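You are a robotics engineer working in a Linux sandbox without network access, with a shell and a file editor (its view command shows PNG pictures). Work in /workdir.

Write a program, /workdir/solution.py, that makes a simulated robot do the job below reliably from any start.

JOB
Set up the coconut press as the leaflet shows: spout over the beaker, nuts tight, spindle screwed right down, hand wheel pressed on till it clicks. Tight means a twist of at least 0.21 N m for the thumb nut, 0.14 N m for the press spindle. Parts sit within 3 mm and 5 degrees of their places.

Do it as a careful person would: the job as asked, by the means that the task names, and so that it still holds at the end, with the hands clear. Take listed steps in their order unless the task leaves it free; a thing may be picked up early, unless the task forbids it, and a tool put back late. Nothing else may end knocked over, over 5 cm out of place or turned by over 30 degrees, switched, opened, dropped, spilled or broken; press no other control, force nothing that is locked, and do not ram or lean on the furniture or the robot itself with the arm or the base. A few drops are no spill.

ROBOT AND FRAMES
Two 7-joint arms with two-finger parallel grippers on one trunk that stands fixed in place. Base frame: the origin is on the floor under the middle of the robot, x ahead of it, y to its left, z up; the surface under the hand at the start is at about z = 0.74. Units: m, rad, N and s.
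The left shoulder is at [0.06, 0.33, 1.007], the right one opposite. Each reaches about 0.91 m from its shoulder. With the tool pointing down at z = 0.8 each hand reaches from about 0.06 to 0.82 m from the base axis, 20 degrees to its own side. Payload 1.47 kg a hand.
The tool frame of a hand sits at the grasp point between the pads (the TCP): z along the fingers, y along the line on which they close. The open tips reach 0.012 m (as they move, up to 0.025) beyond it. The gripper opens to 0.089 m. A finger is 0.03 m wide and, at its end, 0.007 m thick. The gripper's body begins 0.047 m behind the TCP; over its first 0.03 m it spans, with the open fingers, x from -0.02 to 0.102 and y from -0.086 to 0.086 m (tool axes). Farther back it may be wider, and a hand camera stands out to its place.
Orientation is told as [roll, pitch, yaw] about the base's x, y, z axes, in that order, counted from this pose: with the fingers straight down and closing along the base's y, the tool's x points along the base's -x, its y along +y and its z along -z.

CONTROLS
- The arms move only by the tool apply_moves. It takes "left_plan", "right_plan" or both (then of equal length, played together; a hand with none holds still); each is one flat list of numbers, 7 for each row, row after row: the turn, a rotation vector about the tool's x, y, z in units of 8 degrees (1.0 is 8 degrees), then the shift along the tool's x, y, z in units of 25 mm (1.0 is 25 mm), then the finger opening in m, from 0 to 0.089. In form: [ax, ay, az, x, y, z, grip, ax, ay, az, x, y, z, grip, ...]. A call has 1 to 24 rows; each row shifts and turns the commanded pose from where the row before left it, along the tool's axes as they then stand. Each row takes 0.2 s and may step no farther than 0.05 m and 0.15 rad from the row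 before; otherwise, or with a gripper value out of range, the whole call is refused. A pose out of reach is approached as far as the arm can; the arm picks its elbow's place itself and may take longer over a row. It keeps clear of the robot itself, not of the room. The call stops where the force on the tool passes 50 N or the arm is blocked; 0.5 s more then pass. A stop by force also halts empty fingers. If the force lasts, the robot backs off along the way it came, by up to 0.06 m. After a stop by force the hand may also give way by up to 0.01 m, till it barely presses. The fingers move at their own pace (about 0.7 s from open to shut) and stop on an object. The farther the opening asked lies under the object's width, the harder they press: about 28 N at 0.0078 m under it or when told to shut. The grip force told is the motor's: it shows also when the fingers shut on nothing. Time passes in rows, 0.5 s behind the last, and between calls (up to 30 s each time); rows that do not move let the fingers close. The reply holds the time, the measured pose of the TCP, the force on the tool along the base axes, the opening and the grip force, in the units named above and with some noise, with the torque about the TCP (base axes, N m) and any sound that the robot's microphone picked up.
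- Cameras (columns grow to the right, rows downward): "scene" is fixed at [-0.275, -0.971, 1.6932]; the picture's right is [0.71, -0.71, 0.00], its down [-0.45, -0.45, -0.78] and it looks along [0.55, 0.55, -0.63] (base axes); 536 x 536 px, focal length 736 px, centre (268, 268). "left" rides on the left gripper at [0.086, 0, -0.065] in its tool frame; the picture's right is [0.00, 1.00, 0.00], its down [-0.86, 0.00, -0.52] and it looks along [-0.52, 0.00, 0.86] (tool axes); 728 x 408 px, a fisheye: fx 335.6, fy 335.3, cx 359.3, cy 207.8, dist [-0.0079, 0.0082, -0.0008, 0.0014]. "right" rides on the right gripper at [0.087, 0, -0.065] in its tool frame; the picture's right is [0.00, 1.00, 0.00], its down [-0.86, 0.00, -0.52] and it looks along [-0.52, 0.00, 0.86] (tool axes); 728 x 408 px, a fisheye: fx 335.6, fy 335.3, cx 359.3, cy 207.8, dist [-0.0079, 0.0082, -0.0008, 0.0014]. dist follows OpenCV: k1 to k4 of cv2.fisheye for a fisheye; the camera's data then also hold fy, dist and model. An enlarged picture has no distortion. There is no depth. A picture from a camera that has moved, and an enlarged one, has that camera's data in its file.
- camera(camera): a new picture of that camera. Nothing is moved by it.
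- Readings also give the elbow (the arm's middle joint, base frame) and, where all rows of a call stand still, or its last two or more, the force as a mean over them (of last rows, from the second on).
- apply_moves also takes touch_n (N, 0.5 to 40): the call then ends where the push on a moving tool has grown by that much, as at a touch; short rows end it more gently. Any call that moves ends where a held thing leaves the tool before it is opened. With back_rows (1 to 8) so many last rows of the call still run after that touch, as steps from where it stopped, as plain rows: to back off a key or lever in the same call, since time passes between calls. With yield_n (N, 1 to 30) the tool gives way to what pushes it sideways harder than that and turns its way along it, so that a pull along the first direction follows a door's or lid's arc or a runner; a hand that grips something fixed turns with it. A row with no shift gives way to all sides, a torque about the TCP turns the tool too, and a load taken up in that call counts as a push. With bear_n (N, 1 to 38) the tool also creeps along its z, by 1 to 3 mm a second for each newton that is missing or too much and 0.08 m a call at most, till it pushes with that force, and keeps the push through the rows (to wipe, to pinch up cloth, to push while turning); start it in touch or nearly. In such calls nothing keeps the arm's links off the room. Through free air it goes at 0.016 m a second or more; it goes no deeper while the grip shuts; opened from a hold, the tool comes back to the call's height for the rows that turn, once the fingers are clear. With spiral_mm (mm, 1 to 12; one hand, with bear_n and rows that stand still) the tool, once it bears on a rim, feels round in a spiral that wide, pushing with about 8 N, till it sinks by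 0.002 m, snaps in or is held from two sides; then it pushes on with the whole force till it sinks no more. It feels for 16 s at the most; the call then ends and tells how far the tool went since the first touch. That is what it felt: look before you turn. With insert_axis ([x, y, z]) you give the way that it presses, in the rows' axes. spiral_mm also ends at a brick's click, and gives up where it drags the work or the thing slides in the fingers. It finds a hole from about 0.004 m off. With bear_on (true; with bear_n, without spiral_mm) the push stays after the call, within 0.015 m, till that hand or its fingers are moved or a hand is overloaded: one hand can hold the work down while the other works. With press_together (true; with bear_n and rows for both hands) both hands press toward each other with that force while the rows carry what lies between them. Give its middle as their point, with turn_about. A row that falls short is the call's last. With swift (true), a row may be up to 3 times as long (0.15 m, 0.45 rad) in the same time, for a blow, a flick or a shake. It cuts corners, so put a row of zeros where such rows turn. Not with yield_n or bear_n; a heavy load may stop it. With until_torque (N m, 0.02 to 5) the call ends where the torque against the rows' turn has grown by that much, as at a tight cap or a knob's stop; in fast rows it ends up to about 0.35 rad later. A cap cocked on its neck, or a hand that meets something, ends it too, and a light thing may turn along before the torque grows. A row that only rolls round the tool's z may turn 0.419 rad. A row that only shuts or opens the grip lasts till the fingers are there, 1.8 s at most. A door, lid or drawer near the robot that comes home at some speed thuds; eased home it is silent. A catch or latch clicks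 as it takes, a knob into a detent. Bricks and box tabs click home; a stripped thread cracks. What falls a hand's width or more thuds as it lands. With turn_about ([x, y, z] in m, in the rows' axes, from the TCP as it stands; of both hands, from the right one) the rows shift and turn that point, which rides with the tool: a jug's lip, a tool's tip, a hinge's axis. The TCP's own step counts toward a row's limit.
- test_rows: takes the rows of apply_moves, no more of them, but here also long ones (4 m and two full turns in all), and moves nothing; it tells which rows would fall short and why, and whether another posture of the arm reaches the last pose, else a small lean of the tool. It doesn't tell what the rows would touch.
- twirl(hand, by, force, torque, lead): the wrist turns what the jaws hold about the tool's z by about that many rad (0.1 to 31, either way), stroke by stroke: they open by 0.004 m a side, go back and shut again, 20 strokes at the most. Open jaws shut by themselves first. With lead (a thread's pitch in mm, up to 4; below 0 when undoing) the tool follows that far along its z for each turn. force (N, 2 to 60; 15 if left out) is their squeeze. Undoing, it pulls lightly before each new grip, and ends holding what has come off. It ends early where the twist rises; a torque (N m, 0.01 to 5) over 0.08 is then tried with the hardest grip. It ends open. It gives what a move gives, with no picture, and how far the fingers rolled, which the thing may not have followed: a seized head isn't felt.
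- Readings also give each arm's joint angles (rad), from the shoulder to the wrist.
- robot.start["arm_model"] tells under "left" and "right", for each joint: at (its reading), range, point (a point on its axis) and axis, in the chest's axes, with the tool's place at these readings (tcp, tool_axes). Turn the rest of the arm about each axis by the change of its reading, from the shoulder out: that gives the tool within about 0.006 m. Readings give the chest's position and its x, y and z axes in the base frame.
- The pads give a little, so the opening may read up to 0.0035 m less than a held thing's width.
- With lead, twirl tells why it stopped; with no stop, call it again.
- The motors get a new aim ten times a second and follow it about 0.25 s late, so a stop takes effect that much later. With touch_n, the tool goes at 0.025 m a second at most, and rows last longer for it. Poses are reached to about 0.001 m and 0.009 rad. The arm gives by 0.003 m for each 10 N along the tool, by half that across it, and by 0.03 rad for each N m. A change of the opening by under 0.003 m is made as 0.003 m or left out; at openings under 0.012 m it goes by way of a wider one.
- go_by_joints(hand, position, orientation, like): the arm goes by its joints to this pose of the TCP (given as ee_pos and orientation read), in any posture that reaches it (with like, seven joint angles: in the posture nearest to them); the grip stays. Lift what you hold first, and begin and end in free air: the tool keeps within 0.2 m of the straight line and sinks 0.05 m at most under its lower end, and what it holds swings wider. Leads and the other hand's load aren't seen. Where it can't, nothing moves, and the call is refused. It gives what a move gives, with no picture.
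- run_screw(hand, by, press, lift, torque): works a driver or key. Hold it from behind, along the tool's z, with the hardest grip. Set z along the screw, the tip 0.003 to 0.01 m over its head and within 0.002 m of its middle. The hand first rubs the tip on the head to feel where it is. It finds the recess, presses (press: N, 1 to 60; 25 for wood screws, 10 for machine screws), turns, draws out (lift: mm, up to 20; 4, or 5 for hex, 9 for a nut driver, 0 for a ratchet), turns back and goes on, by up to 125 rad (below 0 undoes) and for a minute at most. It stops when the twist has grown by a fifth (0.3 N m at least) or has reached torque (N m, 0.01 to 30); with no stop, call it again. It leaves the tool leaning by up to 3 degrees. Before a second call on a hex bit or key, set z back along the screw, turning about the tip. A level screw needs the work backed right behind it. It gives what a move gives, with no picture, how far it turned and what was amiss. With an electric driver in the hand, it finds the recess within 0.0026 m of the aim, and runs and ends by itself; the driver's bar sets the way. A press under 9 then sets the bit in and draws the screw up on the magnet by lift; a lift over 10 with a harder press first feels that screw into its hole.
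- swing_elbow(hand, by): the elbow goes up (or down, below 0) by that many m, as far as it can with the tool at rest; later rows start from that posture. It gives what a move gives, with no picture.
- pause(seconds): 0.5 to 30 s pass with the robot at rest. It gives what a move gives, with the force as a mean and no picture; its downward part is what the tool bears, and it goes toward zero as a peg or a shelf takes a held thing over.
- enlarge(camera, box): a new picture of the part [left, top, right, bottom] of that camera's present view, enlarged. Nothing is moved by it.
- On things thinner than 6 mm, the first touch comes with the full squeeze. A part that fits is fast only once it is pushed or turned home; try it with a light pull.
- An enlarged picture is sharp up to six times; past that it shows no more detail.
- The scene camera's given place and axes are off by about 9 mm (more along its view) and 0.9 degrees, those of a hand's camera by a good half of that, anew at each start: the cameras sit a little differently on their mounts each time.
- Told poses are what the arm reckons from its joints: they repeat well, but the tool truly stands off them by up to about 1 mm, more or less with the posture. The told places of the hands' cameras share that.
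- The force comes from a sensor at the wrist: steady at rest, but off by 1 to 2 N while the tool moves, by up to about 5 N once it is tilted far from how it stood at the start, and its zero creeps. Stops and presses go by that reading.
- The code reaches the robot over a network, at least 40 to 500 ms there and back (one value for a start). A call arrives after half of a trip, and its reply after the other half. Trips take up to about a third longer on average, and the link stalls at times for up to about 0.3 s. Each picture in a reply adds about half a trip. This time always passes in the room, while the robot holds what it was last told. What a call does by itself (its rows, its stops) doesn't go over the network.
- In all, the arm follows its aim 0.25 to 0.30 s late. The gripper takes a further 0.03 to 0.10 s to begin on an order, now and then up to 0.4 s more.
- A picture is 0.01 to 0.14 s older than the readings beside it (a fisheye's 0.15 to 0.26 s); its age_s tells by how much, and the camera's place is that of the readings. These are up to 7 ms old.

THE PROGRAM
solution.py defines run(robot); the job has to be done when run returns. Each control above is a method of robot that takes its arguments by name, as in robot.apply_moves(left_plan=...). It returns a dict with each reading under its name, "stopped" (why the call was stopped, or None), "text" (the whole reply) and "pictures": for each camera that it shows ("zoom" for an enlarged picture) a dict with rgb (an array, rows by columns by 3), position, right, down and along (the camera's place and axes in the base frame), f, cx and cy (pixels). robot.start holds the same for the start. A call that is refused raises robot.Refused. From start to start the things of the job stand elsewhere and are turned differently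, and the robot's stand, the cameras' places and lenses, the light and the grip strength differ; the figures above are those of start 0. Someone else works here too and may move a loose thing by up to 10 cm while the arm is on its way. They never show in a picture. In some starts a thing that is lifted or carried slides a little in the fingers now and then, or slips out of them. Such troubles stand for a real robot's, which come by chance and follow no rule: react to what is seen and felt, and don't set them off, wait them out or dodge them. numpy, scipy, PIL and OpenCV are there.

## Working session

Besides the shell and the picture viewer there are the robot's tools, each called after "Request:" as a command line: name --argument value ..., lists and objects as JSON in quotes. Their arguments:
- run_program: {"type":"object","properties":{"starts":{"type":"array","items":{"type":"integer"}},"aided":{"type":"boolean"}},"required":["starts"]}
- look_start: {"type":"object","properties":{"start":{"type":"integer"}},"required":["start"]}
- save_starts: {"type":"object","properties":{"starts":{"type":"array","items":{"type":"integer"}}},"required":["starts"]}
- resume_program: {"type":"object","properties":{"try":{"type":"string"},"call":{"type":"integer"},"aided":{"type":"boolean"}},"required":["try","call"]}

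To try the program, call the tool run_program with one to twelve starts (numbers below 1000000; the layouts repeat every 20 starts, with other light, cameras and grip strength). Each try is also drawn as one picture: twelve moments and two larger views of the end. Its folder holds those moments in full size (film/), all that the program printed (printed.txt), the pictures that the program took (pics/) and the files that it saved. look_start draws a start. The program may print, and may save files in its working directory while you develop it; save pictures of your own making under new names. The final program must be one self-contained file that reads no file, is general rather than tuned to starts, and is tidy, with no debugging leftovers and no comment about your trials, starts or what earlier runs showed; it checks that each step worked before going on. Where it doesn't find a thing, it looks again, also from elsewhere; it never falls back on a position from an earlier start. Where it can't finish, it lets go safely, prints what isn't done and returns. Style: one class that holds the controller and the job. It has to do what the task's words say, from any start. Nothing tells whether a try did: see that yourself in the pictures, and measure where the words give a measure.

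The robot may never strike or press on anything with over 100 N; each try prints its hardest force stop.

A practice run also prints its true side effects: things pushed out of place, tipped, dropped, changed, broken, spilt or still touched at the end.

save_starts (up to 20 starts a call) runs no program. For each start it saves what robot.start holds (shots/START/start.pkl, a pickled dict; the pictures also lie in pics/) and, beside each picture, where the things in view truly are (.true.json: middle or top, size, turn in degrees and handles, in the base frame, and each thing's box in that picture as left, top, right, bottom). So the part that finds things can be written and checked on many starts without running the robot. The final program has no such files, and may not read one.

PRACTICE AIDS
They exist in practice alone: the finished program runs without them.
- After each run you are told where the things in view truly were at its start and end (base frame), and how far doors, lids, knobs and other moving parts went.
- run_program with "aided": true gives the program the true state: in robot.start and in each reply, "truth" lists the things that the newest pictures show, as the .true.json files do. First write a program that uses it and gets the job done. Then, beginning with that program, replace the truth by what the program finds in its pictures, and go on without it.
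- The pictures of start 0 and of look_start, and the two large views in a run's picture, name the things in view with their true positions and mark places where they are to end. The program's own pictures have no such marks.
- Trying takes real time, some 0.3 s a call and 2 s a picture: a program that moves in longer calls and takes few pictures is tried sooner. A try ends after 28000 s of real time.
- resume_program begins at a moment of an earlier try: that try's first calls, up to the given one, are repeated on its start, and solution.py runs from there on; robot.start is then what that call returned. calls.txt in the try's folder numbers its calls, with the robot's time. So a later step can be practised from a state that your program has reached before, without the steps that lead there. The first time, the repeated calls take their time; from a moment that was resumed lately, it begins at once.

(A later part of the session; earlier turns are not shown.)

```bash
cd /workdir && wc -l src/*.py && cat src/a_geom.py src/b_shapes.py
```

```text
  262 src/a_geom.py
  138 src/b_shapes.py
  531 src/c_vision.py
  148 src/d_arm.py
  176 src/e_motion.py
  190 src/f_seeing.py
   91 src/g_plan.py
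  305 src/h_job.py
 1841 total
"""Sets up the coconut press: beaker, pan, basket, cake, plate, bar, nuts, spindle, wheel.

Every part is described by a few tubes and boxes. The same description is used to find the part
in the hand cameras (by its edges), to measure it in the fingers, and to keep the hands off it.
Poses are 4 x 4 matrices in metres; the shapes are written down in millimetres.
"""
import itertools
from types import SimpleNamespace

import cv2
import numpy as np
from scipy import ndimage
from scipy.optimize import least_squares
from scipy.spatial.transform import Rotation

MM = 0.001
DEG = np.pi / 180
TABLE_Z = 0.74


# ---------------------------------------------------------------------------------- poses

def shift(x=0.0, y=0.0, z=0.0):
    pose = np.eye(4)
    pose[:3, 3] = x, y, z
    return pose


def turn(x=0.0, y=0.0, z=0.0):
    pose = np.eye(4)
    pose[:3, :3] = cv2.Rodrigues(np.array([x, y, z], float))[0]
    return pose


def nudge(step):
    """The pose that a step (three shifts, three turns) stands for."""
    return shift(*step[:3]) @ turn(*step[3:])


def inverse(pose):
    return np.linalg.inv(pose)


def apply(pose, points):
    return np.asarray(points) @ pose[:3, :3].T + pose[:3, 3]


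def rotation_vector(pose):
    return Rotation.from_matrix(pose[:3, :3]).as_rotvec()


def heading(pose):
    return np.arctan2(pose[1, 0], pose[0, 0])


def lean(pose):
    """The angle between a pose's z axis and the plumb line."""
    return np.arccos(min(1.0, abs(pose[2, 2])))


def tilt_of(pose):
    """How far a part is tipped from upright, in degrees."""
    return np.arccos(np.clip(pose[2, 2], -1, 1)) / DEG


def wrap(angle):
    return (angle + np.pi) % (2 * np.pi) - np.pi


def apart(a, b):
    """The level distance between two poses."""
    return np.linalg.norm(a[:2, 3] - b[:2, 3])


def standing(x, y, z=TABLE_Z, yaw=0.0):
    return shift(x, y, z) @ turn(z=yaw)


def pointing_down(x, y, z, yaw):
    """A tool pose with the fingers down and the camera on the side that yaw points to."""
    return standing(x, y, z, yaw) @ turn(x=np.pi)


def raised(pose, by):
    return shift(z=by) @ pose


def at_height(pose, z):
    return raised(pose, z - pose[2, 3])


# --------------------------------------------------------------------------------- solids

def tube(radius, low, high, bore=0.0, bevel=0.0, x=0.0, y=0.0, drawn=True):
    return SimpleNamespace(round=True, frame=shift(x * MM, y * MM, (low + high) / 2 * MM),
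                           half=np.array([radius, radius, (high - low) / 2]) * MM,
                           bore=bore * MM, bevel=bevel * MM, drawn=drawn)


def box(xs, ys, zs, yaw=0.0, drawn=True):
    spans = np.array([xs, ys, zs], float) * MM
    return SimpleNamespace(round=False, frame=turn(z=yaw * DEG) @ shift(*spans.mean(1)),
                           half=np.abs(spans[:, 1] - spans[:, 0]) / 2, drawn=drawn)


def rod(start, end, radius):
    """A tube between two points."""
    length = np.linalg.norm(end - start)
    x, y, z = (end - start) / length
    return placed([tube(radius, 0, length / MM)],
                  standing(*start, np.arctan2(y, x)) @ turn(y=np.arccos(z)))


def placed(shape, pose):
    return [SimpleNamespace(**{**vars(solid), "frame": pose @ solid.frame}) for solid in shape]


def distance_to(shape, points):
    """How far each point is from the nearest solid; below zero inside one."""
    nearest = np.full(len(points), np.inf)
    for solid in shape:
        local = (points - solid.frame[:3, 3]) @ solid.frame[:3, :3]
        if solid.round:
            radius = np.hypot(local[:, 0], local[:, 1])
            across = radius - solid.half[0]
            if solid.bore:
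                across = np.maximum(across, solid.bore - radius)
            beyond = np.c_[across, np.abs(local[:, 2]) - solid.half[2]]
        else:
            beyond = np.abs(local) - solid.half
        outside = np.linalg.norm(np.maximum(beyond, 0), axis=1)
        nearest = np.minimum(nearest, outside + np.minimum(beyond.max(1), 0))
    return nearest


def lowest(shape):
    return min(solid.frame[2, 3] - np.abs(solid.frame[2, :3]) @ solid.half for solid in shape)


def in_the_way(shape, points, eye):
    """The solids that come near the lines from some points to the eye."""
    if not shape or not len(points):
        return []
    middle = points.mean(0)
    sight = (eye - middle) / np.linalg.norm(eye - middle)
    aside = np.linalg.norm(np.cross([solid.frame[:3, 3] for solid in shape] - eye, sight), axis=1)
    sizes = np.linalg.norm([solid.half for solid in shape], axis=1)
    return itertools.compress(shape, aside - sizes < np.linalg.norm(points - middle, axis=1).max())


def hidden_by(shape, points, eye):
    """Which points have a solid between them and the eye."""
    hidden = np.zeros(len(points), bool)
    for solid in in_the_way(shape, points, eye):
        start = (points - solid.frame[:3, 3]) @ solid.frame[:3, :3]
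        ray = (eye - points) @ solid.frame[:3, :3] + 1e-9

        def through_cylinder(radius):
            a, b = (ray[:, :2] ** 2).sum(1), (ray[:, :2] * start[:, :2]).sum(1)
            root = np.sqrt(np.maximum(b * b - a * ((start[:, :2] ** 2).sum(1) - radius ** 2), 0))
            return (-b - root) / a, (-b + root) / a

        half = solid.half - [0, 0, solid.bevel] if solid.round else solid.half
        ends = np.stack([(-half - start) / ray, (half - start) / ray])
        enter, leave = np.maximum(ends.min(0).max(1), 0), np.minimum(ends.max(0).min(1), 1)
        hollow = 0
        if solid.round:
            near, far = through_cylinder(half[0])
            enter, leave = np.maximum(enter, near), np.minimum(leave, far)
            near, far = through_cylinder(solid.bore)
            hollow = np.maximum(np.minimum(leave, far) - np.maximum(enter, near), 0)
        hidden |= (leave - enter - hollow) * np.linalg.norm(ray, axis=1) > 0.3 * MM
    return hidden


def outline(shape, eye, spacing):
    """Points and directions along the edges and silhouettes of solids, as seen from the eye."""
    points, tangents = [np.zeros((0, 3))], [np.zeros((0, 3))]

    def line(frame, a, b):
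        length = np.linalg.norm(b - a)
        count = int(length / spacing + 0.3)
        if count:
            points.append(apply(frame, a + np.outer((np.arange(count) + 0.5) / count, b - a)))
            tangents.append(np.tile(frame[:3, :3] @ (b - a) / length, (count, 1)))

    def circle(frame, radius, z):
        angle = np.linspace(0, 2 * np.pi, max(12, int(2 * np.pi * radius / spacing)), False)
        cos, sin = np.cos(angle), np.sin(angle)
        points.append(apply(frame, np.c_[radius * cos, radius * sin, np.full_like(cos, z)]))
        tangents.append(np.c_[-sin, cos, 0 * cos] @ frame[:3, :3].T)

    for solid in shape:
        if solid.round:
            radius, _, top = solid.half
            for side in (-1, 1):
                circle(solid.frame, radius, side * (top - solid.bevel))
                if solid.bevel:
                    circle(solid.frame, radius - solid.bevel, side * top)
                if solid.bore:
                    circle(solid.frame, solid.bore, side * top)
            x, y, _ = apply(inverse(solid.frame), eye)
            if np.hypot(x, y) > radius:
                for side in (-1, 1):
                    angle = np.arctan2(y, x) + side * np.arccos(radius / np.hypot(x, y))
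                    end = np.array([radius * np.cos(angle), radius * np.sin(angle),
                                    top - solid.bevel])
                    line(solid.frame, end * [1, 1, -1], end)
        else:
            for axis, a, b in itertools.product(range(3), (-1, 1), (-1, 1)):
                line(solid.frame, np.roll([-1, a, b], axis) * solid.half,
                     np.roll([1, a, b], axis) * solid.half)
    return np.vstack(points), np.vstack(tangents)


def edge_points(shape, spacing=6 * MM):
    return outline(shape, np.zeros(3), spacing)[0]


def clearance(shape, others, enough=0.03):
    """The least distance between two sets of solids, counted up to enough."""
    def near(some, rest):
        gaps = distance_to(rest, np.reshape([solid.frame[:3, 3] for solid in some], (-1, 3)))
        return [solid for solid, gap in zip(some, gaps)
                if gap < enough + np.linalg.norm(solid.half)]

    others = near(others, shape)
    shape = near(shape, others)
    return min(distance_to(a, edge_points(b)).min(initial=enough)
               for a, b in ((shape, others), (others, shape)))


def floor_under(solids, x, y):
    """The height of the highest surface at a place."""
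    heights = TABLE_Z + np.arange(0, 0.2, MM)
    inside = distance_to(solids, np.c_[np.tile([x, y], (len(heights), 1)), heights]) < 0.5 * MM
    return heights[inside].max(initial=TABLE_Z)


def ruggedness(peaks, corners, width):
    """The length of a way, weighted with the height of whatever peaks lie within a width of it."""
    total = 0
    for start, end in zip(corners, corners[1:]):
        spots = np.linspace(start, end, 41)[1::2, None]
        near = np.linalg.norm(spots - peaks[:, :2], axis=2) < width
        tops = (near * (peaks[:, 2] - TABLE_Z)).max(1)
        total += np.linalg.norm(end - start) * (0.04 + tops.mean())
    return total


def overlaps(shape, solids):
    """Whether a shape takes up room that some solids take up already."""
    core = [SimpleNamespace(**{**vars(solid), "half": np.maximum(solid.half - 2.5 * MM, 0.1 * MM),
                               "bore": 0, "bevel": 0}) for solid in shape]
    return distance_to(solids, edge_points(core)).min() < -0.5 * MM


def is_resting(shape, solids):
    """Whether a shape touches the table or some solids, and reaches into neither."""
    gap = min(lowest(shape) - TABLE_Z, clearance(shape, solids))
    return -2 * MM < gap < 3 * MM and not overlaps(shape, solids)


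# ------------------------------------------------------------------------ the press's parts
# The base's frame lies on the table under the press's axis: x runs through the posts and the
# beaker's ring is on -y. Every other part has its frame in the middle of its underside.

POST_X, RING_Y = 82, -94
FOOT = [box((-99, 99), (-126.7, 61), (0, 14))]
RING = [tube(28.7, 14, 19.2, bore=25.4, y=RING_Y)]
PLATFORM = [tube(63.3, 58.5, 66), tube(24, 14, 58.5, drawn=False),
            *[box((57, 63.3), (-7, 7), (66, 73), yaw) for yaw in (45, 135, 225, 315)]]
POSTS = [tube(7.8, 12, 162, bevel=1.7, x=x) for x in (-POST_X, POST_X)]
STUDS = [tube(3.85, 161, 196, bevel=0.8, x=x) for x in (-POST_X, POST_X)]
BUSH = [tube(13.5, 16, 21, bore=7.65)]
SHAPES = {
    "base": PLATFORM + FOOT + RING + POSTS + STUDS,
    "leaflet": placed([box((0, 3), (-210, 210), (0, 306))], turn(y=30 * DEG)),
    "beaker": [tube(24.9, 0, 40.2, bore=21.9), tube(23.5, -0.4, 3, drawn=False)],
    "pan": [tube(56, 0, 26, bore=52.7), tube(52.7, 0, 4, drawn=False),
            box((-11.8, -9.3), (-84, -55), (0, 16)), box((9.3, 11.8), (-84, -55), (0, 16)),
            box((-9.3, 9.3), (-84.5, -50), (0, 3.5)),
            *[box(radii, (-4, 4), heights, yaw) for yaw in (45, 135, 225, 315)
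              for radii, heights in (((44, 47), (2, 9)), ((47, 52.5), (9, 14)))]],
    "basket": [tube(42.6, 0, 62, bore=39.9)],
    "dish": [box((-60, 60), (-60, 60), (0, 4), drawn=False),
             *[box((56, 60), (-60, 60), (0, 10), yaw) for yaw in (0, 90, 180, 270)]],
    "cake": [tube(27.4, 0, 48, bevel=2.6)],
    "plate": [tube(38.8, 1.5, 7), tube(12, 4, 38, bevel=2)],
    "bar": BUSH + [box((-100, 100), (-15.8, 15.8), (0, 16)),
                   *[tube(4.9, 0, 16, x=x) for x in (-POST_X, POST_X)]],
    "nut": [tube(14.4, 4, 16, bore=4.3), tube(9, 0, 4, bore=4.3, drawn=False)],
    "holder": [tube(13.4, 5, 30.2, bore=8.1), box((-28, 28), (-28, 28), (0, 5))],
    "spindle": [tube(13.5, 42, 60, bevel=1.5), tube(4.8, 59, 73, bevel=1),
                tube(5.5, 0, 43, bevel=1), *[tube(7, z, z + 1.2) for z in np.arange(3.9, 41, 4)]],
    "wheel": [tube(27.7, 17.5, 30), tube(11, 0, 17.5)],
}
RESTING_TILTS = {"beaker": (0, 90, 180), "pan": (0,), "basket": (0, 90), "cake": (0, 90),
                 "plate": (0, 131), "bar": (0, 90), "nut": (0, 90, 180), "wheel": (0, 46, 90, 180)}


def tip_reach(gap):
    """How far the finger tips stand beyond the tool point; their linkage swings on an arc."""
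    return np.sqrt(0.055 ** 2 - (gap / 2 - 0.009) ** 2) - 0.030


def fingers(gap):
    """The four solids of the pads and the four of their linkage, in the tool frame."""
    pad, tip = gap / 2 / MM, tip_reach(gap) / MM
    return [box((-width, width), (side * pad, side * (pad + thick)), (tip - end, tip - start))
            for width, thick, start, end in
            ((15, 7, 0, 20), (15, 13, 20, 38), (15, 24, 38, 50), (16, 42, 50, 95))
            for side in (-1, 1)]


GRIPPER = [box((-20, 20), (-45, 45), (-77, -47)), box((-38, 38), (-55, 55), (-150, -77)),
           box((68, 118), (-18, 18), (-105, -55)), box((38, 105), (-9, 9), (-150, -95)),
           tube(50, -300, -150)]


def grasps(height, width, opening, squeeze, release=None, pitches=(0, 12, -12, 20, -20, 30, -30),
           frames=(np.eye(4),), cost=0.0):
    """Ways to hold a part, with the finger tips down to a height on a frame's z axis."""
    return [SimpleNamespace(
        pose=frame @ pointing_down(0, 0, height * MM, 0) @ turn(y=pitch * DEG)
        @ shift(x=pitch / 3 * MM, z=-tip_reach(width * MM)),
        width=width * MM, opening=opening * MM, squeeze=squeeze * MM,
        release=(release or opening) * MM, cost=cost + abs(pitch - pitches[0]) / 20)
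        for pitch in pitches for frame in frames]


def part(parent, seat, free, ways, spins=24, thread=None):
    """Where a part goes in its parent, how far above that it is free, and how it is held."""
    return SimpleNamespace(
        parent=parent, seat=shift(*np.multiply(seat, MM)), free=free * MM, grasps=ways,
        spins=[turn(z=2 * np.pi * index / spins) for index in range(spins)], thread=thread)


def thread(pitch, travel, torque, ways):
    return SimpleNamespace(pitch=pitch * MM, travel=travel * MM, torque=torque, grasps=ways)


def on_wall(radius, yaws):
    return [turn(z=yaw * DEG) @ standing(0, radius * MM, 0, flip)
            for yaw in yaws for flip in (0, np.pi)]


def from_any_side(middle, *fingering, off_centre=9):
    """Ways to hold a round part across its width, however it has fallen."""
    return grasps(*fingering, pitches=(0,), frames=[
        shift(z=middle * MM) @ turn(y=angle * DEG) @ shift(x=aside * MM)
        for angle in range(0, 360, 30) for aside in (0, off_centre, -off_centre)])


def beside_head(tilt, yaw):
    return shift(z=51 * MM) @ turn(y=-tilt * DEG) @ turn(z=yaw * DEG)


BAR_GRASPS = [*grasps(4.5, 31.8, 48, 0),
              *grasps(3, 31.8, 44, 0, cost=2, frames=[shift(x=-0.025), shift(x=0.025)])]
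NUT_GRASPS = grasps(5, 29.6, 50, 0, 40)
HEAD_GRASPS = grasps(44, 26.6, 45, 0, 40)
SPINDLE_GRASPS = [*grasps(-9.5, 26.6, 42, 0, pitches=(26, 0, -20), frames=[beside_head(81, 180)]),
                  *HEAD_GRASPS[:1],
                  *grasps(7.8, 18, 32, 0, pitches=(0,), cost=3,
                          frames=[beside_head(90, 90), beside_head(90, -90)])]
PARTS = {
    "beaker": part("base", (0, RING_Y, 15), 15, grasps(16, 49.6, 72, 45, 62)),
    "pan": part("base", (0, 0, 66), 18,
                grasps(8, 4.4, 25, 0, 18, frames=on_wall(54.3, (0, 90, -90))), spins=1),
    "basket": part("pan", (0, 0, 4), 30, grasps(37, 5.6, 25, 0, frames=on_wall(41, (0,)))),
    "cake": part("basket", (0, 0, 0), 72, grasps(37, 48, 75, 46.5, 57.5, pitches=(0,))),
    "plate": part("basket", (0, 0, 48), 24, grasps(18, 23.3, 50, 0, 35)),
    "bar": part("base", (0, 0, 162), 44, BAR_GRASPS, spins=2),
    **{name: part("base", (x, 0, 185.3), 20, NUT_GRASPS,
                  thread=thread(1.25, 7.3, 0.21, NUT_GRASPS))
       for name, x in (("first nut", POST_X), ("second nut", -POST_X))},
    "spindle": part("bar", (0, 0, 14.5), 17, SPINDLE_GRASPS,
                    thread=thread(4, 20.2, 0.14, HEAD_GRASPS)),
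    "wheel": part("bar", (0, 0, 54.5), 22, grasps(17, 55.1, 75, 0)),
}
FALLEN_GRASPS = {
    "beaker": from_any_side(20, -10, 49.6, 72, 45, 62),
    "basket": from_any_side(31, -3, 85, 89, 80),
    "cake": from_any_side(24, -10, 48, 75, 46.5),
    "plate": from_any_side(4, -6, 77.3, 89, 0),
    "bar": grasps(3, 20.8, 40, 0, 30, pitches=(0,),
                  frames=[shift(z=10.5 * MM) @ turn(x=roll * DEG) for roll in (90, -90)]),
    "nut": from_any_side(10, -3, 29.6, 46, 0, 40, off_centre=11.5),
    "wheel": from_any_side(23, -1, 55.1, 75, 0),
}
ON_TOP = {"cake": grasps(48, 20, 20, 20)[0], "wheel": grasps(32, 0, 0, 0)[0]}


def kind(name):
    return name.split()[-1]


def shape_of(name):
    return SHAPES[kind(name)]
```

```bash
cd /workdir && cat src/c_vision.py
```

```text
# ------------------------------------------------------------------------------- pictures

def camera_pose(picture):
    pose = shift(*picture["position"])
    axes = np.column_stack([picture["right"], picture["down"], picture["along"]])
    pose[:3, :3] = Rotation.from_matrix(axes).as_matrix()
    return pose


def find_edges(rgb):
    """A picture's gradients and, for each pixel, the nearest edge's distance and direction."""
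    smooth = 100 * np.log(cv2.GaussianBlur(np.float32(rgb), (0, 0), 1.0) + 40)
    gx, gy = (cv2.Sobel(smooth, cv2.CV_32F, *order, scale=1 / 8) for order in ((1, 0), (0, 1)))
    size = np.hypot(gx, gy).max(2)
    floor = max(0.55, 2.2 * np.percentile(size[size > 1e-3], 35))
    thin = cv2.Canny(np.int16(gx * 100), np.int16(gy * 100), 100 * floor, 190 * floor,
                     L2gradient=True)
    direction = ((gx + 1j * gy) ** 2).sum(2)
    direction /= np.abs(direction) + 1e-9
    gap, nearest = ndimage.distance_transform_edt(thin == 0, return_indices=True)
    return SimpleNamespace(gx=gx, gy=gy, floor=floor, gap=np.float32(gap),
                           direction=direction[tuple(nearest)])


def make_view(picture, pose, blockers=()):
    """A picture with its lens, its camera's pose and the solids known to be in front of it."""
    fisheye = picture.get("model") == "fisheye"
    return SimpleNamespace(
        rgb=np.asarray(picture["rgb"]), edges=find_edges(picture["rgb"]),
        pose=pose, blockers=list(blockers),
        focal=np.array([picture["f"], picture.get("fy", picture["f"])]),
        centre=np.array([picture["cx"], picture["cy"]]) - 0.5,
        distortion=np.asarray(picture["dist"]) if fisheye else None)


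def behind(views, solids):
    return [SimpleNamespace(**{**vars(view), "blockers": view.blockers + solids})
            for view in views]


def project(view, points):
    local = (np.asarray(points) - view.pose[:3, 3]) @ view.pose[:3, :3]
    if view.distortion is None:
        flat = local[..., :2] / np.maximum(local[..., 2:], 1e-4)
    else:
        radius = np.linalg.norm(local[..., :2], axis=-1, keepdims=True) + 1e-12
        angle = np.arctan2(radius, local[..., 2:])
        bent = angle * np.polyval([*view.distortion[::-1], 1], angle ** 2)
        flat = local[..., :2] / radius * bent
    return flat * view.focal + view.centre


def on_plane(view, pixels, z):
    """Where the rays of pixels meet a level plane, as complex numbers x + iy."""
    flat = (pixels - view.centre) / view.focal
    ahead = np.ones(len(flat))
    if view.distortion is not None:
        bent = np.linalg.norm(flat, axis=1) + 1e-9
        ahead = bent / np.tan(bent / np.polyval([*view.distortion[::-1], 1], bent ** 2))
    rays, eye = np.c_[flat, ahead] @ view.pose[:3, :3].T, view.pose[:3, 3]
    return (eye + rays * (z - eye[2]) / np.minimum(rays[:, 2:], -1e-3)) @ [1, 1j, 0]


def in_picture(view, pixels, margin=3):
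    size = np.array(view.rgb.shape[1::-1])
    return ((pixels >= margin) & (pixels <= size - 1 - margin)).all(-1)


def frame_around(view, solids):
    """A square part of the picture that holds some solids; None if it is too wide to enlarge."""
    size = np.array(view.rgb.shape[1::-1])
    pixels = project(view, edge_points(solids)).clip(0, size)
    side = int(np.clip(np.ptp(pixels, axis=0).max() + 70, 180, size[1]))
    corner = np.clip((pixels.min(0) + pixels.max(0) - side) / 2, 0, size - side).astype(int)
    farthest = np.linalg.norm((np.abs(corner + side / 2 - view.centre) + side / 2) / view.focal)
    return np.r_[corner, corner + side].tolist() if farthest < 61 * DEG else None


def sample(image, pixels):
    grid = np.asarray(pixels, np.float32).reshape(len(pixels), -1, 2)
    values = cv2.remap(image, grid, None, cv2.INTER_LINEAR, borderMode=cv2.BORDER_REPLICATE)
    return values.reshape(*np.shape(pixels)[:-1], *image.shape[2:])


def visible_outline(view, shape, pose, spacing):
    """The points and directions of a part's outline that the view shows, in the part's frame."""
    eye = view.pose[:3, 3]
    own_eye = apply(inverse(pose), eye)
    points, tangents = outline([solid for solid in shape if solid.drawn], own_eye, spacing)
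    world = apply(pose, points)
    keep = in_picture(view, project(view, world)) & ~hidden_by(shape, points, own_eye)
    keep[keep] = ~hidden_by(view.blockers, world[keep], eye)
    return points[keep], tangents[keep]


def project_outline(view, poses, points, tangents):
    """Pixels and unit normals (as complex numbers) of an outline, for one pose or many."""
    axes, origin = np.swapaxes(poses[..., :3, :3], -1, -2), poses[..., None, :3, 3]
    pixels = project(view, points @ axes + origin)
    along = project(view, (points + 0.1 * MM * tangents) @ axes + origin) - pixels
    normals = along[..., 1] - 1j * along[..., 0]
    return pixels, normals / (np.abs(normals) + 1e-12)


def pixel_size(view, pose):
    """The length that a pixel spans at a pose."""
    local = apply(inverse(view.pose), pose[:3, 3])
    depth = local[2] if view.distortion is None else np.linalg.norm(local)
    return max(depth, 0.02) / view.focal[0]


def edge_support(view, poses, points, tangents, tolerance):
    """For each pose, how many points of an outline lie on edges that run the same way."""
    edges = view.edges
    width, scores = max(1.0, tolerance / pixel_size(view, poses[len(poses) // 2])), []
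    for chunk in np.array_split(poses, 1 + len(poses) * len(points) // 200000):
        pixels, normals = project_outline(view, chunk, points, tangents)
        inside = in_picture(view, pixels)
        column, row = np.moveaxis(np.rint(pixels * inside[..., None]).astype(int), -1, 0)
        aligned = (edges.direction[row, column] * np.conj(normals) ** 2).real
        near = np.exp(-0.5 * (edges.gap[row, column] / width) ** 2)
        scores.append((aligned * aligned * aligned * near * inside).sum(1))
    return np.concatenate(scores)


def match(views, shape, poses, tolerance, spacing=2.5 * MM):
    """For each of some neighbouring poses, the share of the outline that lies on edges."""
    poses = np.asarray(poses)
    middle, support, total = poses[len(poses) // 2], np.zeros(len(poses)), 0.02 / spacing
    weights = np.array([pixel_size(view, middle) for view in views]) ** -4.0
    for view, weight in zip(views, weights / weights.max(initial=0)):
        points, tangents = visible_outline(view, shape, middle, spacing)
        support += weight * edge_support(view, poses, points, tangents, tolerance)
        total += weight * len(points)
    return support / total


def edge_offsets(view, pixels, normals, reach):
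    """How far along its normal each pixel is from the likeliest edge; NaN where none is."""
    edges = view.edges
    steps = np.arange(-np.ceil(reach) - 1, np.ceil(reach) + 1.1, 0.5)
    unit = np.c_[normals.real, normals.imag]
    probes = pixels[:, None] + steps[:, None] * unit[:, None]
    gx, gy = sample(edges.gx, probes), sample(edges.gy, probes)
    nx, ny = unit.T[:, :, None, None]
    across = ndimage.gaussian_filter1d(np.linalg.norm(gx * nx + gy * ny, axis=2), 1.0, axis=1)
    along = np.linalg.norm(gx * ny - gy * nx, axis=2)[:, 1:-1]
    before, here, after = across[:, :-2], across[:, 1:-1], across[:, 2:]
    peaks = (here > before) & (here >= after) & (here > 1.5 * edges.floor) & (here > 1.5 * along)
    merit = peaks * here ** 0.3 * np.exp(-(steps[1:-1] / reach) ** 2)
    best = np.arange(len(pixels)), merit.argmax(1)
    bend = np.minimum((before - 2 * here + after)[best], -1e-9)
    offsets = steps[1:-1][best[1]] + 0.25 * (before - after)[best] / bend
    return np.where(merit[best] > 0, offsets, np.nan)


def align(views, shape, poses_for, spread, reaches, start=0.0):
    """The parameters that lay a shape's outline on the edges of all views.

    poses_for turns parameters into the shape's pose in each view; spread says how far each
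    parameter may be expected to lie from zero; reaches are the search widths, round by round.
    """
    spread = np.asarray(spread, float)
    values = start / spread
    for reach in reaches:
        poses = poses_for(values * spread)
        varied = [poses_for((values + 0.01 * step) * spread) for step in np.eye(len(spread))]
        slopes, misses, widths = [], [], []
        for index, (view, pose) in enumerate(zip(views, poses)):
            points, tangents = visible_outline(view, shape, pose, 2.5 * pixel_size(view, pose))
            if len(points) == 0:
                continue
            pixels, normals = project_outline(view, pose, points, tangents)
            width = max(1.5, reach / pixel_size(view, pose))
            offsets = edge_offsets(view, pixels, normals, width)
            found = np.isfinite(offsets)
            moved = np.array([project(view, apply(other[index], points)) for other in varied])
            slope = ((moved - pixels) * np.c_[normals.real, normals.imag]).sum(2).T / 0.01
            slopes.append(slope[found])
            misses.append(offsets[found])
            widths.append(np.full(found.sum(), width))
        if not slopes:
            break
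        slope, miss, width = np.vstack(slopes), np.concatenate(misses), np.concatenate(widths)
        change = np.zeros(len(spread))
        for _ in range(6):
            weight = 1 / (width ** 2 + (3 * (miss - slope @ change)) ** 2)
            change = np.linalg.solve(slope.T * weight @ slope + np.eye(len(spread)),
                                     slope.T * weight @ miss - values)
        values += change
    return values * spread


def best_nearby(views, shape, guesses, span, step):
    """The best of some guesses, each tried at every step within a span around it."""
    count = round(span / step)
    offsets = np.array([shift(x * step, y * step) for x, y in
                        itertools.product(range(-count, count + 1), repeat=2)])
    poses = [offsets @ guess for guess in guesses]
    scores = [match(views, shape, some, 0.6 * step, max(step, 2.5 * MM)) for some in poses]
    return np.concatenate(poses)[np.argmax(scores)]


def best_turn(views, shape, pose):
    """A round part's pose, turned about its axis to where its corners lie on edges."""
    corners = [SimpleNamespace(**{**vars(solid), "drawn": not solid.round}) for solid in shape]
    poses = np.array([pose @ turn(z=yaw * DEG) for yaw in np.arange(0, 360, 0.5)])
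    scores = [match(views, corners, some, 0.7 * MM) for some in np.split(poses, 24)]
    return poses[np.argmax(scores)]


def settle(views, shape, pose, spread, reach=3 * MM):
    """A pose fitted to the edges, and its score; spread is in mm and degrees, in base axes."""
    centre = shift(*(pose @ shape[0].frame)[:3, 3])
    free = np.flatnonzero(spread)

    def poses_for(values):
        step = np.zeros(6)
        step[free] = values
        return [centre @ nudge(step) @ inverse(centre) @ pose] * max(1, len(views))

    spread = (np.array(spread) * np.repeat([MM, DEG], 3))[free]
    fitted = poses_for(align(views, shape, poses_for, spread, np.geomspace(reach, 0.6 * MM, 6)))[0]
    return fitted, match(views, shape, [fitted], 0.7 * MM)[0]


def settle_in_hand(view, shape, tool, hold, squash):
    """A held part's pose in the tool frame, and its score: it may have sunk, or even swivelled.

    squash is the share of its width by which the fingers press a soft part in.
    """
    pads = shift(z=15 * MM)

    def hold_for(values):
        return pads @ nudge(values[:6]) @ inverse(pads) @ hold @ turn(z=values[6])

    def poses_for(values):
        return [tool @ np.diag([1, 1 - squash * (1 + values[7]), 1, 1]) @ hold_for(values)]

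    def fit(sideways, pitches, play, give):
        slides = np.array([[x * MM, 0, z * MM, 0, pitch * DEG, 0, 0, 0] for x in sideways
                           for z in range(-12, 13, 2) for pitch in pitches])
        scores = match([view], shape, [poses_for(slide)[0] for slide in slides], 1.2 * MM)
        spread = [play, MM, 3 * MM, 0.003, 20 * play, 0.01, 0.02, give]
        values = align([view], shape, poses_for, spread, np.geomspace(2.5 * MM, 0.5 * MM, 7),
                       slides[scores.argmax()])
        return hold_for(values), match([view], shape, poses_for(values), 0.7 * MM)[0]

    sunk = fit([0], [0], 0.05 * MM, 0.2)
    swivelled = fit(range(-8, 9, 2), range(-15, 16, 3), 5 * MM, 0.005)
    return swivelled if swivelled[1] > 1.3 * sunk[1] else sunk


def calibrate(views, base):
    """A hand camera's offset from its told pose, and the base's pose, from views all round it."""
    spread = np.array([5 * MM, 5 * MM, 0.02, *[4 * MM] * 3, *[0.008] * 3])
    shape = SHAPES["base"]

    def poses_for(values):
        return [view.pose @ inverse(view.pose @ nudge(values[3:])) @ base
                @ standing(*values[:2], 0, values[2]) for view in views]

    def score(values):
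        return np.mean([match([view], shape, [pose], 0.7 * MM)
                        for view, pose in zip(views, poses_for(values))])

    def misses(values):
        offsets = (poses_for(values * spread) - seen)[:, :3, 3]
        return np.r_[(offsets / [MM, MM, 6 * MM]).ravel(), values]

    heights = [raised(base, z * MM) for z in (-10, 0, 10)]
    seen = np.array([best_nearby([view], shape, heights, 20 * MM, 2 * MM) for view in views])
    rough = least_squares(misses, np.zeros(9)).x * spread
    fits = [align(views, shape, poses_for, spread, np.geomspace(reach, 0.6 * MM, 8), rough)
            for reach in (2.5 * MM, 5 * MM)]
    best = max(fits, key=score)
    return nudge(best[3:]), base @ standing(*best[:2], 0, best[2]), score(best)


# -------------------------------------------------------------------------- finding parts

CELL = 0.003
GRID = np.mgrid[0.18:0.95:CELL, -0.87:0.87:CELL]
COLOURS = {
    "red": lambda hue, rich, light: (np.cos(hue - 2 * DEG) > 0.96) & (rich > 0.38),
    "teal": lambda hue, rich, light: (np.cos(hue - 180 * DEG) > 0.8) & (rich > 0.35),
    "brass": lambda hue, rich, light: (np.cos(hue - 45 * DEG) > 0.92) & (rich > 0.28),
    "black": lambda hue, rich, light: (light < 0.6) & (rich < 0.45),
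    "pale": lambda hue, rich, light: (light > 0.6) & (rich < 0.35),
}
PAINT = {"bar": "red", "beaker": "teal", "nut": "brass", "wheel": "black", "cake": "pale"}
YAWS = {"holder": range(0, 90, 6), "dish": range(0, 90, 3), "bar": (-2, 0, 2)}
YAW_STEPS = {"bar": 5, "pan": 90}
LEVEL, FREE = (3, 3, 0, 0, 0, 3), (3, 3, 3, 5, 5, 5)
STANDING = ("bar", "pan", "basket", "plate", "wheel", "beaker", "cake", "first nut", "second nut",
            "holder")


def least_score(name):
    """The share of a thing's outline that a view must show; shiny things show less of theirs."""
    return {"spindle": 0.17, "pan": 0.26}.get(name, 0.3)


def colour_mask(view, colour):
    smooth = cv2.GaussianBlur(np.float32(view.rgb), (0, 0), 1.0) + 3
    hue, rich, light = cv2.split(cv2.cvtColor(smooth, cv2.COLOR_RGB2HSV))
    return np.float32(COLOURS[colour](hue * DEG, rich, light / np.percentile(light, 75)))


def silhouette(view, solids):
    mask = np.zeros(view.rgb.shape[:2], np.uint8)
    for solid in solids:
        pixels = project(view, edge_points([solid]))
        if in_picture(view, pixels).any():
            cv2.fillConvexPoly(mask, cv2.convexHull(np.int32(pixels.clip(-5000, 5000))), 1)
    return mask


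def showing(views, pose):
    """The three nearest of the views that have a place in their picture."""
    views = [view for view in views if in_picture(view, project(view, pose[:3, 3]))]
    return sorted(views, key=lambda view: pixel_size(view, pose))[:3]


def table_map(views, images, height):
    """The views' images, laid on the grid at a height above the table and blended."""
    points = np.c_[GRID[0].ravel(), GRID[1].ravel(), np.full(GRID[0].size, TABLE_Z + height)]
    total, weights = 0, 0.02
    for view, image in zip(views, images):
        eye, pixels = view.pose[:3, 3], project(view, points).reshape(*GRID[0].shape, 2)
        steep = ((eye[2] - TABLE_Z) / np.linalg.norm(points - eye, axis=1)) ** 8
        free = sample(cv2.dilate(silhouette(view, view.blockers), np.ones((5, 5))), pixels) == 0
        weight = steep.reshape(free.shape) * in_picture(view, pixels) * free
        total, weights = total + weight * sample(image, pixels), weights + weight
    return np.float32(total / weights)


def peaks_of(scores, count):
    cells = np.argwhere((scores == ndimage.maximum_filter(scores, 9)) & (scores > 1e-3))
    return sorted(map(tuple, cells), key=lambda cell: -scores[cell])[:count]


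def patches_like(table, shape, yaws, count):
    """The poses at which a map is high within a shape's level section and low around it."""
    offsets = np.mgrid[-55:56, -55:56, 0:1].reshape(3, -1).T * CELL
    scores = []
    for yaw in yaws:
        beyond = distance_to(placed(shape, turn(z=yaw * DEG)), offsets).reshape(111, 111)
        inside, border = beyond < 0, (beyond > CELL) & (beyond < 0.02)
        scores.append(cv2.filter2D(table, -1, inside / inside.sum() - border / border.sum(),
                                   borderType=cv2.BORDER_CONSTANT))
    best = np.argmax(scores, 0)
    return [standing(GRID[0][cell], GRID[1][cell], yaw=yaws[best[cell]] * DEG)
            for cell in peaks_of(np.max(scores, 0), count)]


def red_slabs(views, slab, count):
    """Likely poses, but for half turns, of a red box that lies on the table."""
    red = table_map(views, [colour_mask(view, "red") for view in views], 2 * slab.half[2])
    return patches_like(red, placed([slab], inverse(slab.frame)), range(0, 180, 3), count)


def lying(place, height=11.5, tilt=81):
    """The pose of the spindle with its middle at a height over a place on the table."""
    return place @ shift(z=height * MM) @ turn(y=tilt * DEG) @ shift(z=-36.5 * MM)


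def glittering_spots(views, count):
    """Likely places of the lying spindle: it is full of fine detail, unlike the table."""
    detail = []
    for view in views:
        edges = view.edges
        bend = cv2.Sobel(edges.gx.mean(2), -1, 1, 0) + cv2.Sobel(edges.gy.mean(2), -1, 0, 1)
        blur = MM * view.focal[0] / (view.pose[2, 3] - TABLE_Z)
        sharp = cv2.GaussianBlur(np.float32(np.abs(bend) > 8 * edges.floor), (0, 0), blur)
        detail.append(np.minimum(1.5 * sharp, 1))
    busy = table_map(views, detail, 12 * MM)
    long_lines = np.maximum(*[cv2.morphologyEx(cv2.dilate(busy, None), cv2.MORPH_OPEN,
                                               np.ones(size)) for size in ((1, 35), (35, 1))])
    plain = placed([*SHAPES["spindle"][:2], tube(7, 0, 43)], lying(np.eye(4), 0, 90))
    return patches_like(np.maximum(busy - long_lines, 0), plain, range(0, 360, 10), count)


def ring_centres(views, shape, height, count):
    """Likely poses of a round part: every edge votes for the centres of the rims it may be on."""
    votes = np.zeros(GRID[0].shape)
    for view in views:
        rows, columns = np.nonzero((view.edges.gap == 0) & (silhouette(view, view.blockers) == 0))
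        along = 1j * np.sqrt(view.edges.direction[rows, columns])
        pixels = np.c_[columns, rows]
        for solid in [solid for solid in shape[:2] if solid.round and solid.drawn]:
            z = TABLE_Z + height + solid.frame[2, 3] + solid.half[2] - solid.bevel / 2
            points = on_plane(view, pixels, z)
            steps = on_plane(view, pixels + np.c_[along.real, along.imag], z) - points + 1e-12
            for radius, side in itertools.product(
                    {solid.half[0] - solid.bevel / 2, solid.bore} - {0}, (1j, -1j)):
                centres = points + side * radius * steps / np.abs(steps)
                cells = np.rint((np.c_[centres.real, centres.imag] - GRID[:, 0, 0]) / CELL)
                cells = cells[((cells >= 0) & (cells < votes.shape)).all(1)]
                np.add.at(votes, tuple(cells.astype(int).T), 1)
    around = ndimage.gaussian_filter(votes, 4)
    scores = (ndimage.gaussian_filter(votes, 0.8) - around) / np.sqrt(around + 1)
    return [standing(GRID[0][cell], GRID[1][cell], TABLE_Z + height)
            for cell in peaks_of(scores, count)]


def find_base(views):
    """The base's pose and score: the red foot gives its place, the edges its quarter turn."""
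    found = [(None, 0)]
    for slab in red_slabs(views, FOOT[0], 1):
        guesses = [slab @ turn(z=(quarter + slight) * DEG) @ shift(y=-FOOT[0].frame[1, 3])
                   for quarter in (0, 90, 180, 270) for slight in (-3, 0, 3)]
        near = showing(views, slab)
        pose = best_nearby(near, SHAPES["base"], guesses, 12 * MM, 4 * MM)
        found.append(settle(near, SHAPES["base"], pose, LEVEL, 5 * MM))
    return found[-1]


def find_leaflet(views):
    """The pose of the leaflet's board, which faces the robot from the back of the table."""
    points, tangents = outline(SHAPES["leaflet"], np.zeros(3), 25 * MM)

    def best(poses):
        support = sum(edge_support(view, np.array(poses), points, tangents, 3 * MM)
                      for view in views)
        return poses[support.argmax()]

    rough = best([standing(x, y, yaw=yaw * DEG) for x in np.arange(0.5, 0.9, 0.006)
                  for y in np.arange(-0.3, 0.31, 0.1) for yaw in np.arange(-24, 25, 1.5)])
    return best([rough @ standing(x * MM, y * MM, 0, yaw * DEG) for y in range(-300, 301, 4)
                 for x in (-4, 0, 4) for yaw in (-1, 0, 1)])


def paint_share(view, what, pose):
    """How well the colour at a pose suits a kind of thing, from 0.4 to 1."""
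    if what not in PAINT:
        return 1
    area = silhouette(view, placed(SHAPES[what], pose))
    return min(1, 0.4 + 2 * cv2.mean(colour_mask(view, PAINT[what]), area)[0])


def refine(views, what, guess, spread=LEVEL):
    """A thing's pose near a guess, and its score by edges and colour."""
    pose, score = settle(views, SHAPES[what], guess, spread)
    if what == "pan":
        pose, score = settle(views, SHAPES[what], best_turn(views, SHAPES[what], pose), spread, MM)
    return pose, score * paint_share(views[0], what, pose)


def find_standing(views, what):
    """The pose and score of the likeliest thing of a kind that stands on the table."""
    shape, found = SHAPES[what], [(None, 0)]
    guesses = (red_slabs(views, shape[1], 2) if what == "bar" else
               ring_centres(views, shape, 4 * MM * (what == "cake"), 6))
    for guess in guesses:
        near = showing(views, guess)
        if near and distance_to(near[0].blockers, apply(guess, [[0, 0, 8 * MM]])) > 7 * MM:
            turned = [guess @ turn(z=yaw * DEG) for yaw in YAWS.get(what, [0])]
            found.append(refine(near, what, best_nearby(near, shape, turned, 4 * MM, 2 * MM)))
    return max(found, key=lambda fit: fit[1])


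def ways_to_rest(what, place, tilt, step):
    """The poses of a part that is tipped by an angle and rests on a place, turned step by step."""
    if what == "spindle":
        return [lying(place @ turn(z=yaw * DEG)) for yaw in range(0, 360, step)]
    tipped = turn(x=tilt * DEG) @ shift(z=-SHAPES[what][0].frame[2, 3])
    tipped = raised(tipped, -lowest(placed(SHAPES[what], tipped)))
    alike = tilt % 180 == 0 and what not in ("bar", "pan")
    return [place @ turn(z=yaw * DEG) @ tipped for yaw in range(0, 360, 360 if alike else step)]


def likely_spots(views, what, last, radius):
    """Where a part may have come to rest, whichever way up, within a radius of its last pose."""
    if what == "spindle":
        return glittering_spots(views, 2)
    shape, solids, found = SHAPES[what], views[0].blockers, []
    for x, y in GRID[:, ::12, ::12].reshape(2, -1).T:
        place = standing(x, y)
        near = showing(views, place)[:2] if apart(place, last) < radius else []
        for tilt in RESTING_TILTS[what] if near else []:
            guesses = ways_to_rest(what, at_height(place, floor_under(solids, x, y)), tilt,
                                   YAW_STEPS.get(what, 18))
            pose = best_nearby(near, shape, guesses, 18 * MM, 4.5 * MM)
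            found.append((pose, match(near, shape, [pose], 2.5 * MM)[0], near))
    found = [refine(near, what, pose) for pose, _, near in sorted(found, key=lambda f: -f[1])[:20]]
    spots = []
    for pose, score in sorted(found, key=lambda fit: -fit[1]):
        spot = standing(*(pose @ shape[0].frame)[:2, 3])
        if (score > 0.2 and all(apart(spot, other) > 0.015 for other in spots)
                and not overlaps(placed(shape, pose), solids)):
            spots.append(spot)
    return spots[:3]


def find_fallen(views, what, spot):
    """A part's pose and score in enlarged views of a spot; it may lean on something there."""
    def explained(fit):
        shown = sum(len(visible_outline(view, shape, fit[0], MM)[0]) for view in views)
        return (fit[1] - 0.3) * shown

    shape, solids, found = SHAPES[what], views[0].blockers, []
    around = complex(*spot[:2, 3]) + np.r_[0, 0.02 * np.exp(1j * np.arange(6))]
    floors = {floor_under(solids, point.real, point.imag) for point in around}
    for floor, tilt in itertools.product(floors, RESTING_TILTS[what]):
        for askew in (0, -15, 15, -30, 30):
            if 0 <= tilt + askew <= 180:
                guesses = ways_to_rest(what, at_height(spot, floor), tilt + askew,
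                                       4 if what == "bar" else 15)
                guess = best_nearby(views, shape, guesses, 12 * MM, 2 * MM)
                leaning = settle(views, shape, guess, FREE, 6 * MM)[0]
                pose, score = refine(views, what, leaning, FREE)
                found += [(pose, 0.87 * score)] + [refine(views, what, guess)] * (askew == 0)
    found = [fit for fit in found if is_resting(placed(shape, fit[0]), solids)]
    return max(found, key=explained, default=(None, 0))


def find_spindle(views):
    """The lying spindle's pose and score in enlarged views; either end may lie on something."""
    shape, found = SHAPES["spindle"], [(None, 0)]
    for spot, flip, propped in itertools.product(
            glittering_spots(views, 1), (0, 180), ((), (16, 74), (13.5, 88))):
        guesses = [lying(spot @ turn(z=(flip + yaw) * DEG), *propped) for yaw in range(-9, 10, 3)]
        if propped and clearance(placed(shape, guesses[3]), views[0].blockers) > 8 * MM:
            continue
        pose = best_nearby(views, shape, guesses, 8 * MM, MM)
        pose, score = settle(views, shape, pose, LEVEL, 1.5 * MM)
        if not propped or clearance(placed(shape, raised(pose, -3 * MM)), views[0].blockers) < -MM:
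            found.append((pose, score))
    return max(found, key=lambda fit: fit[1])
```

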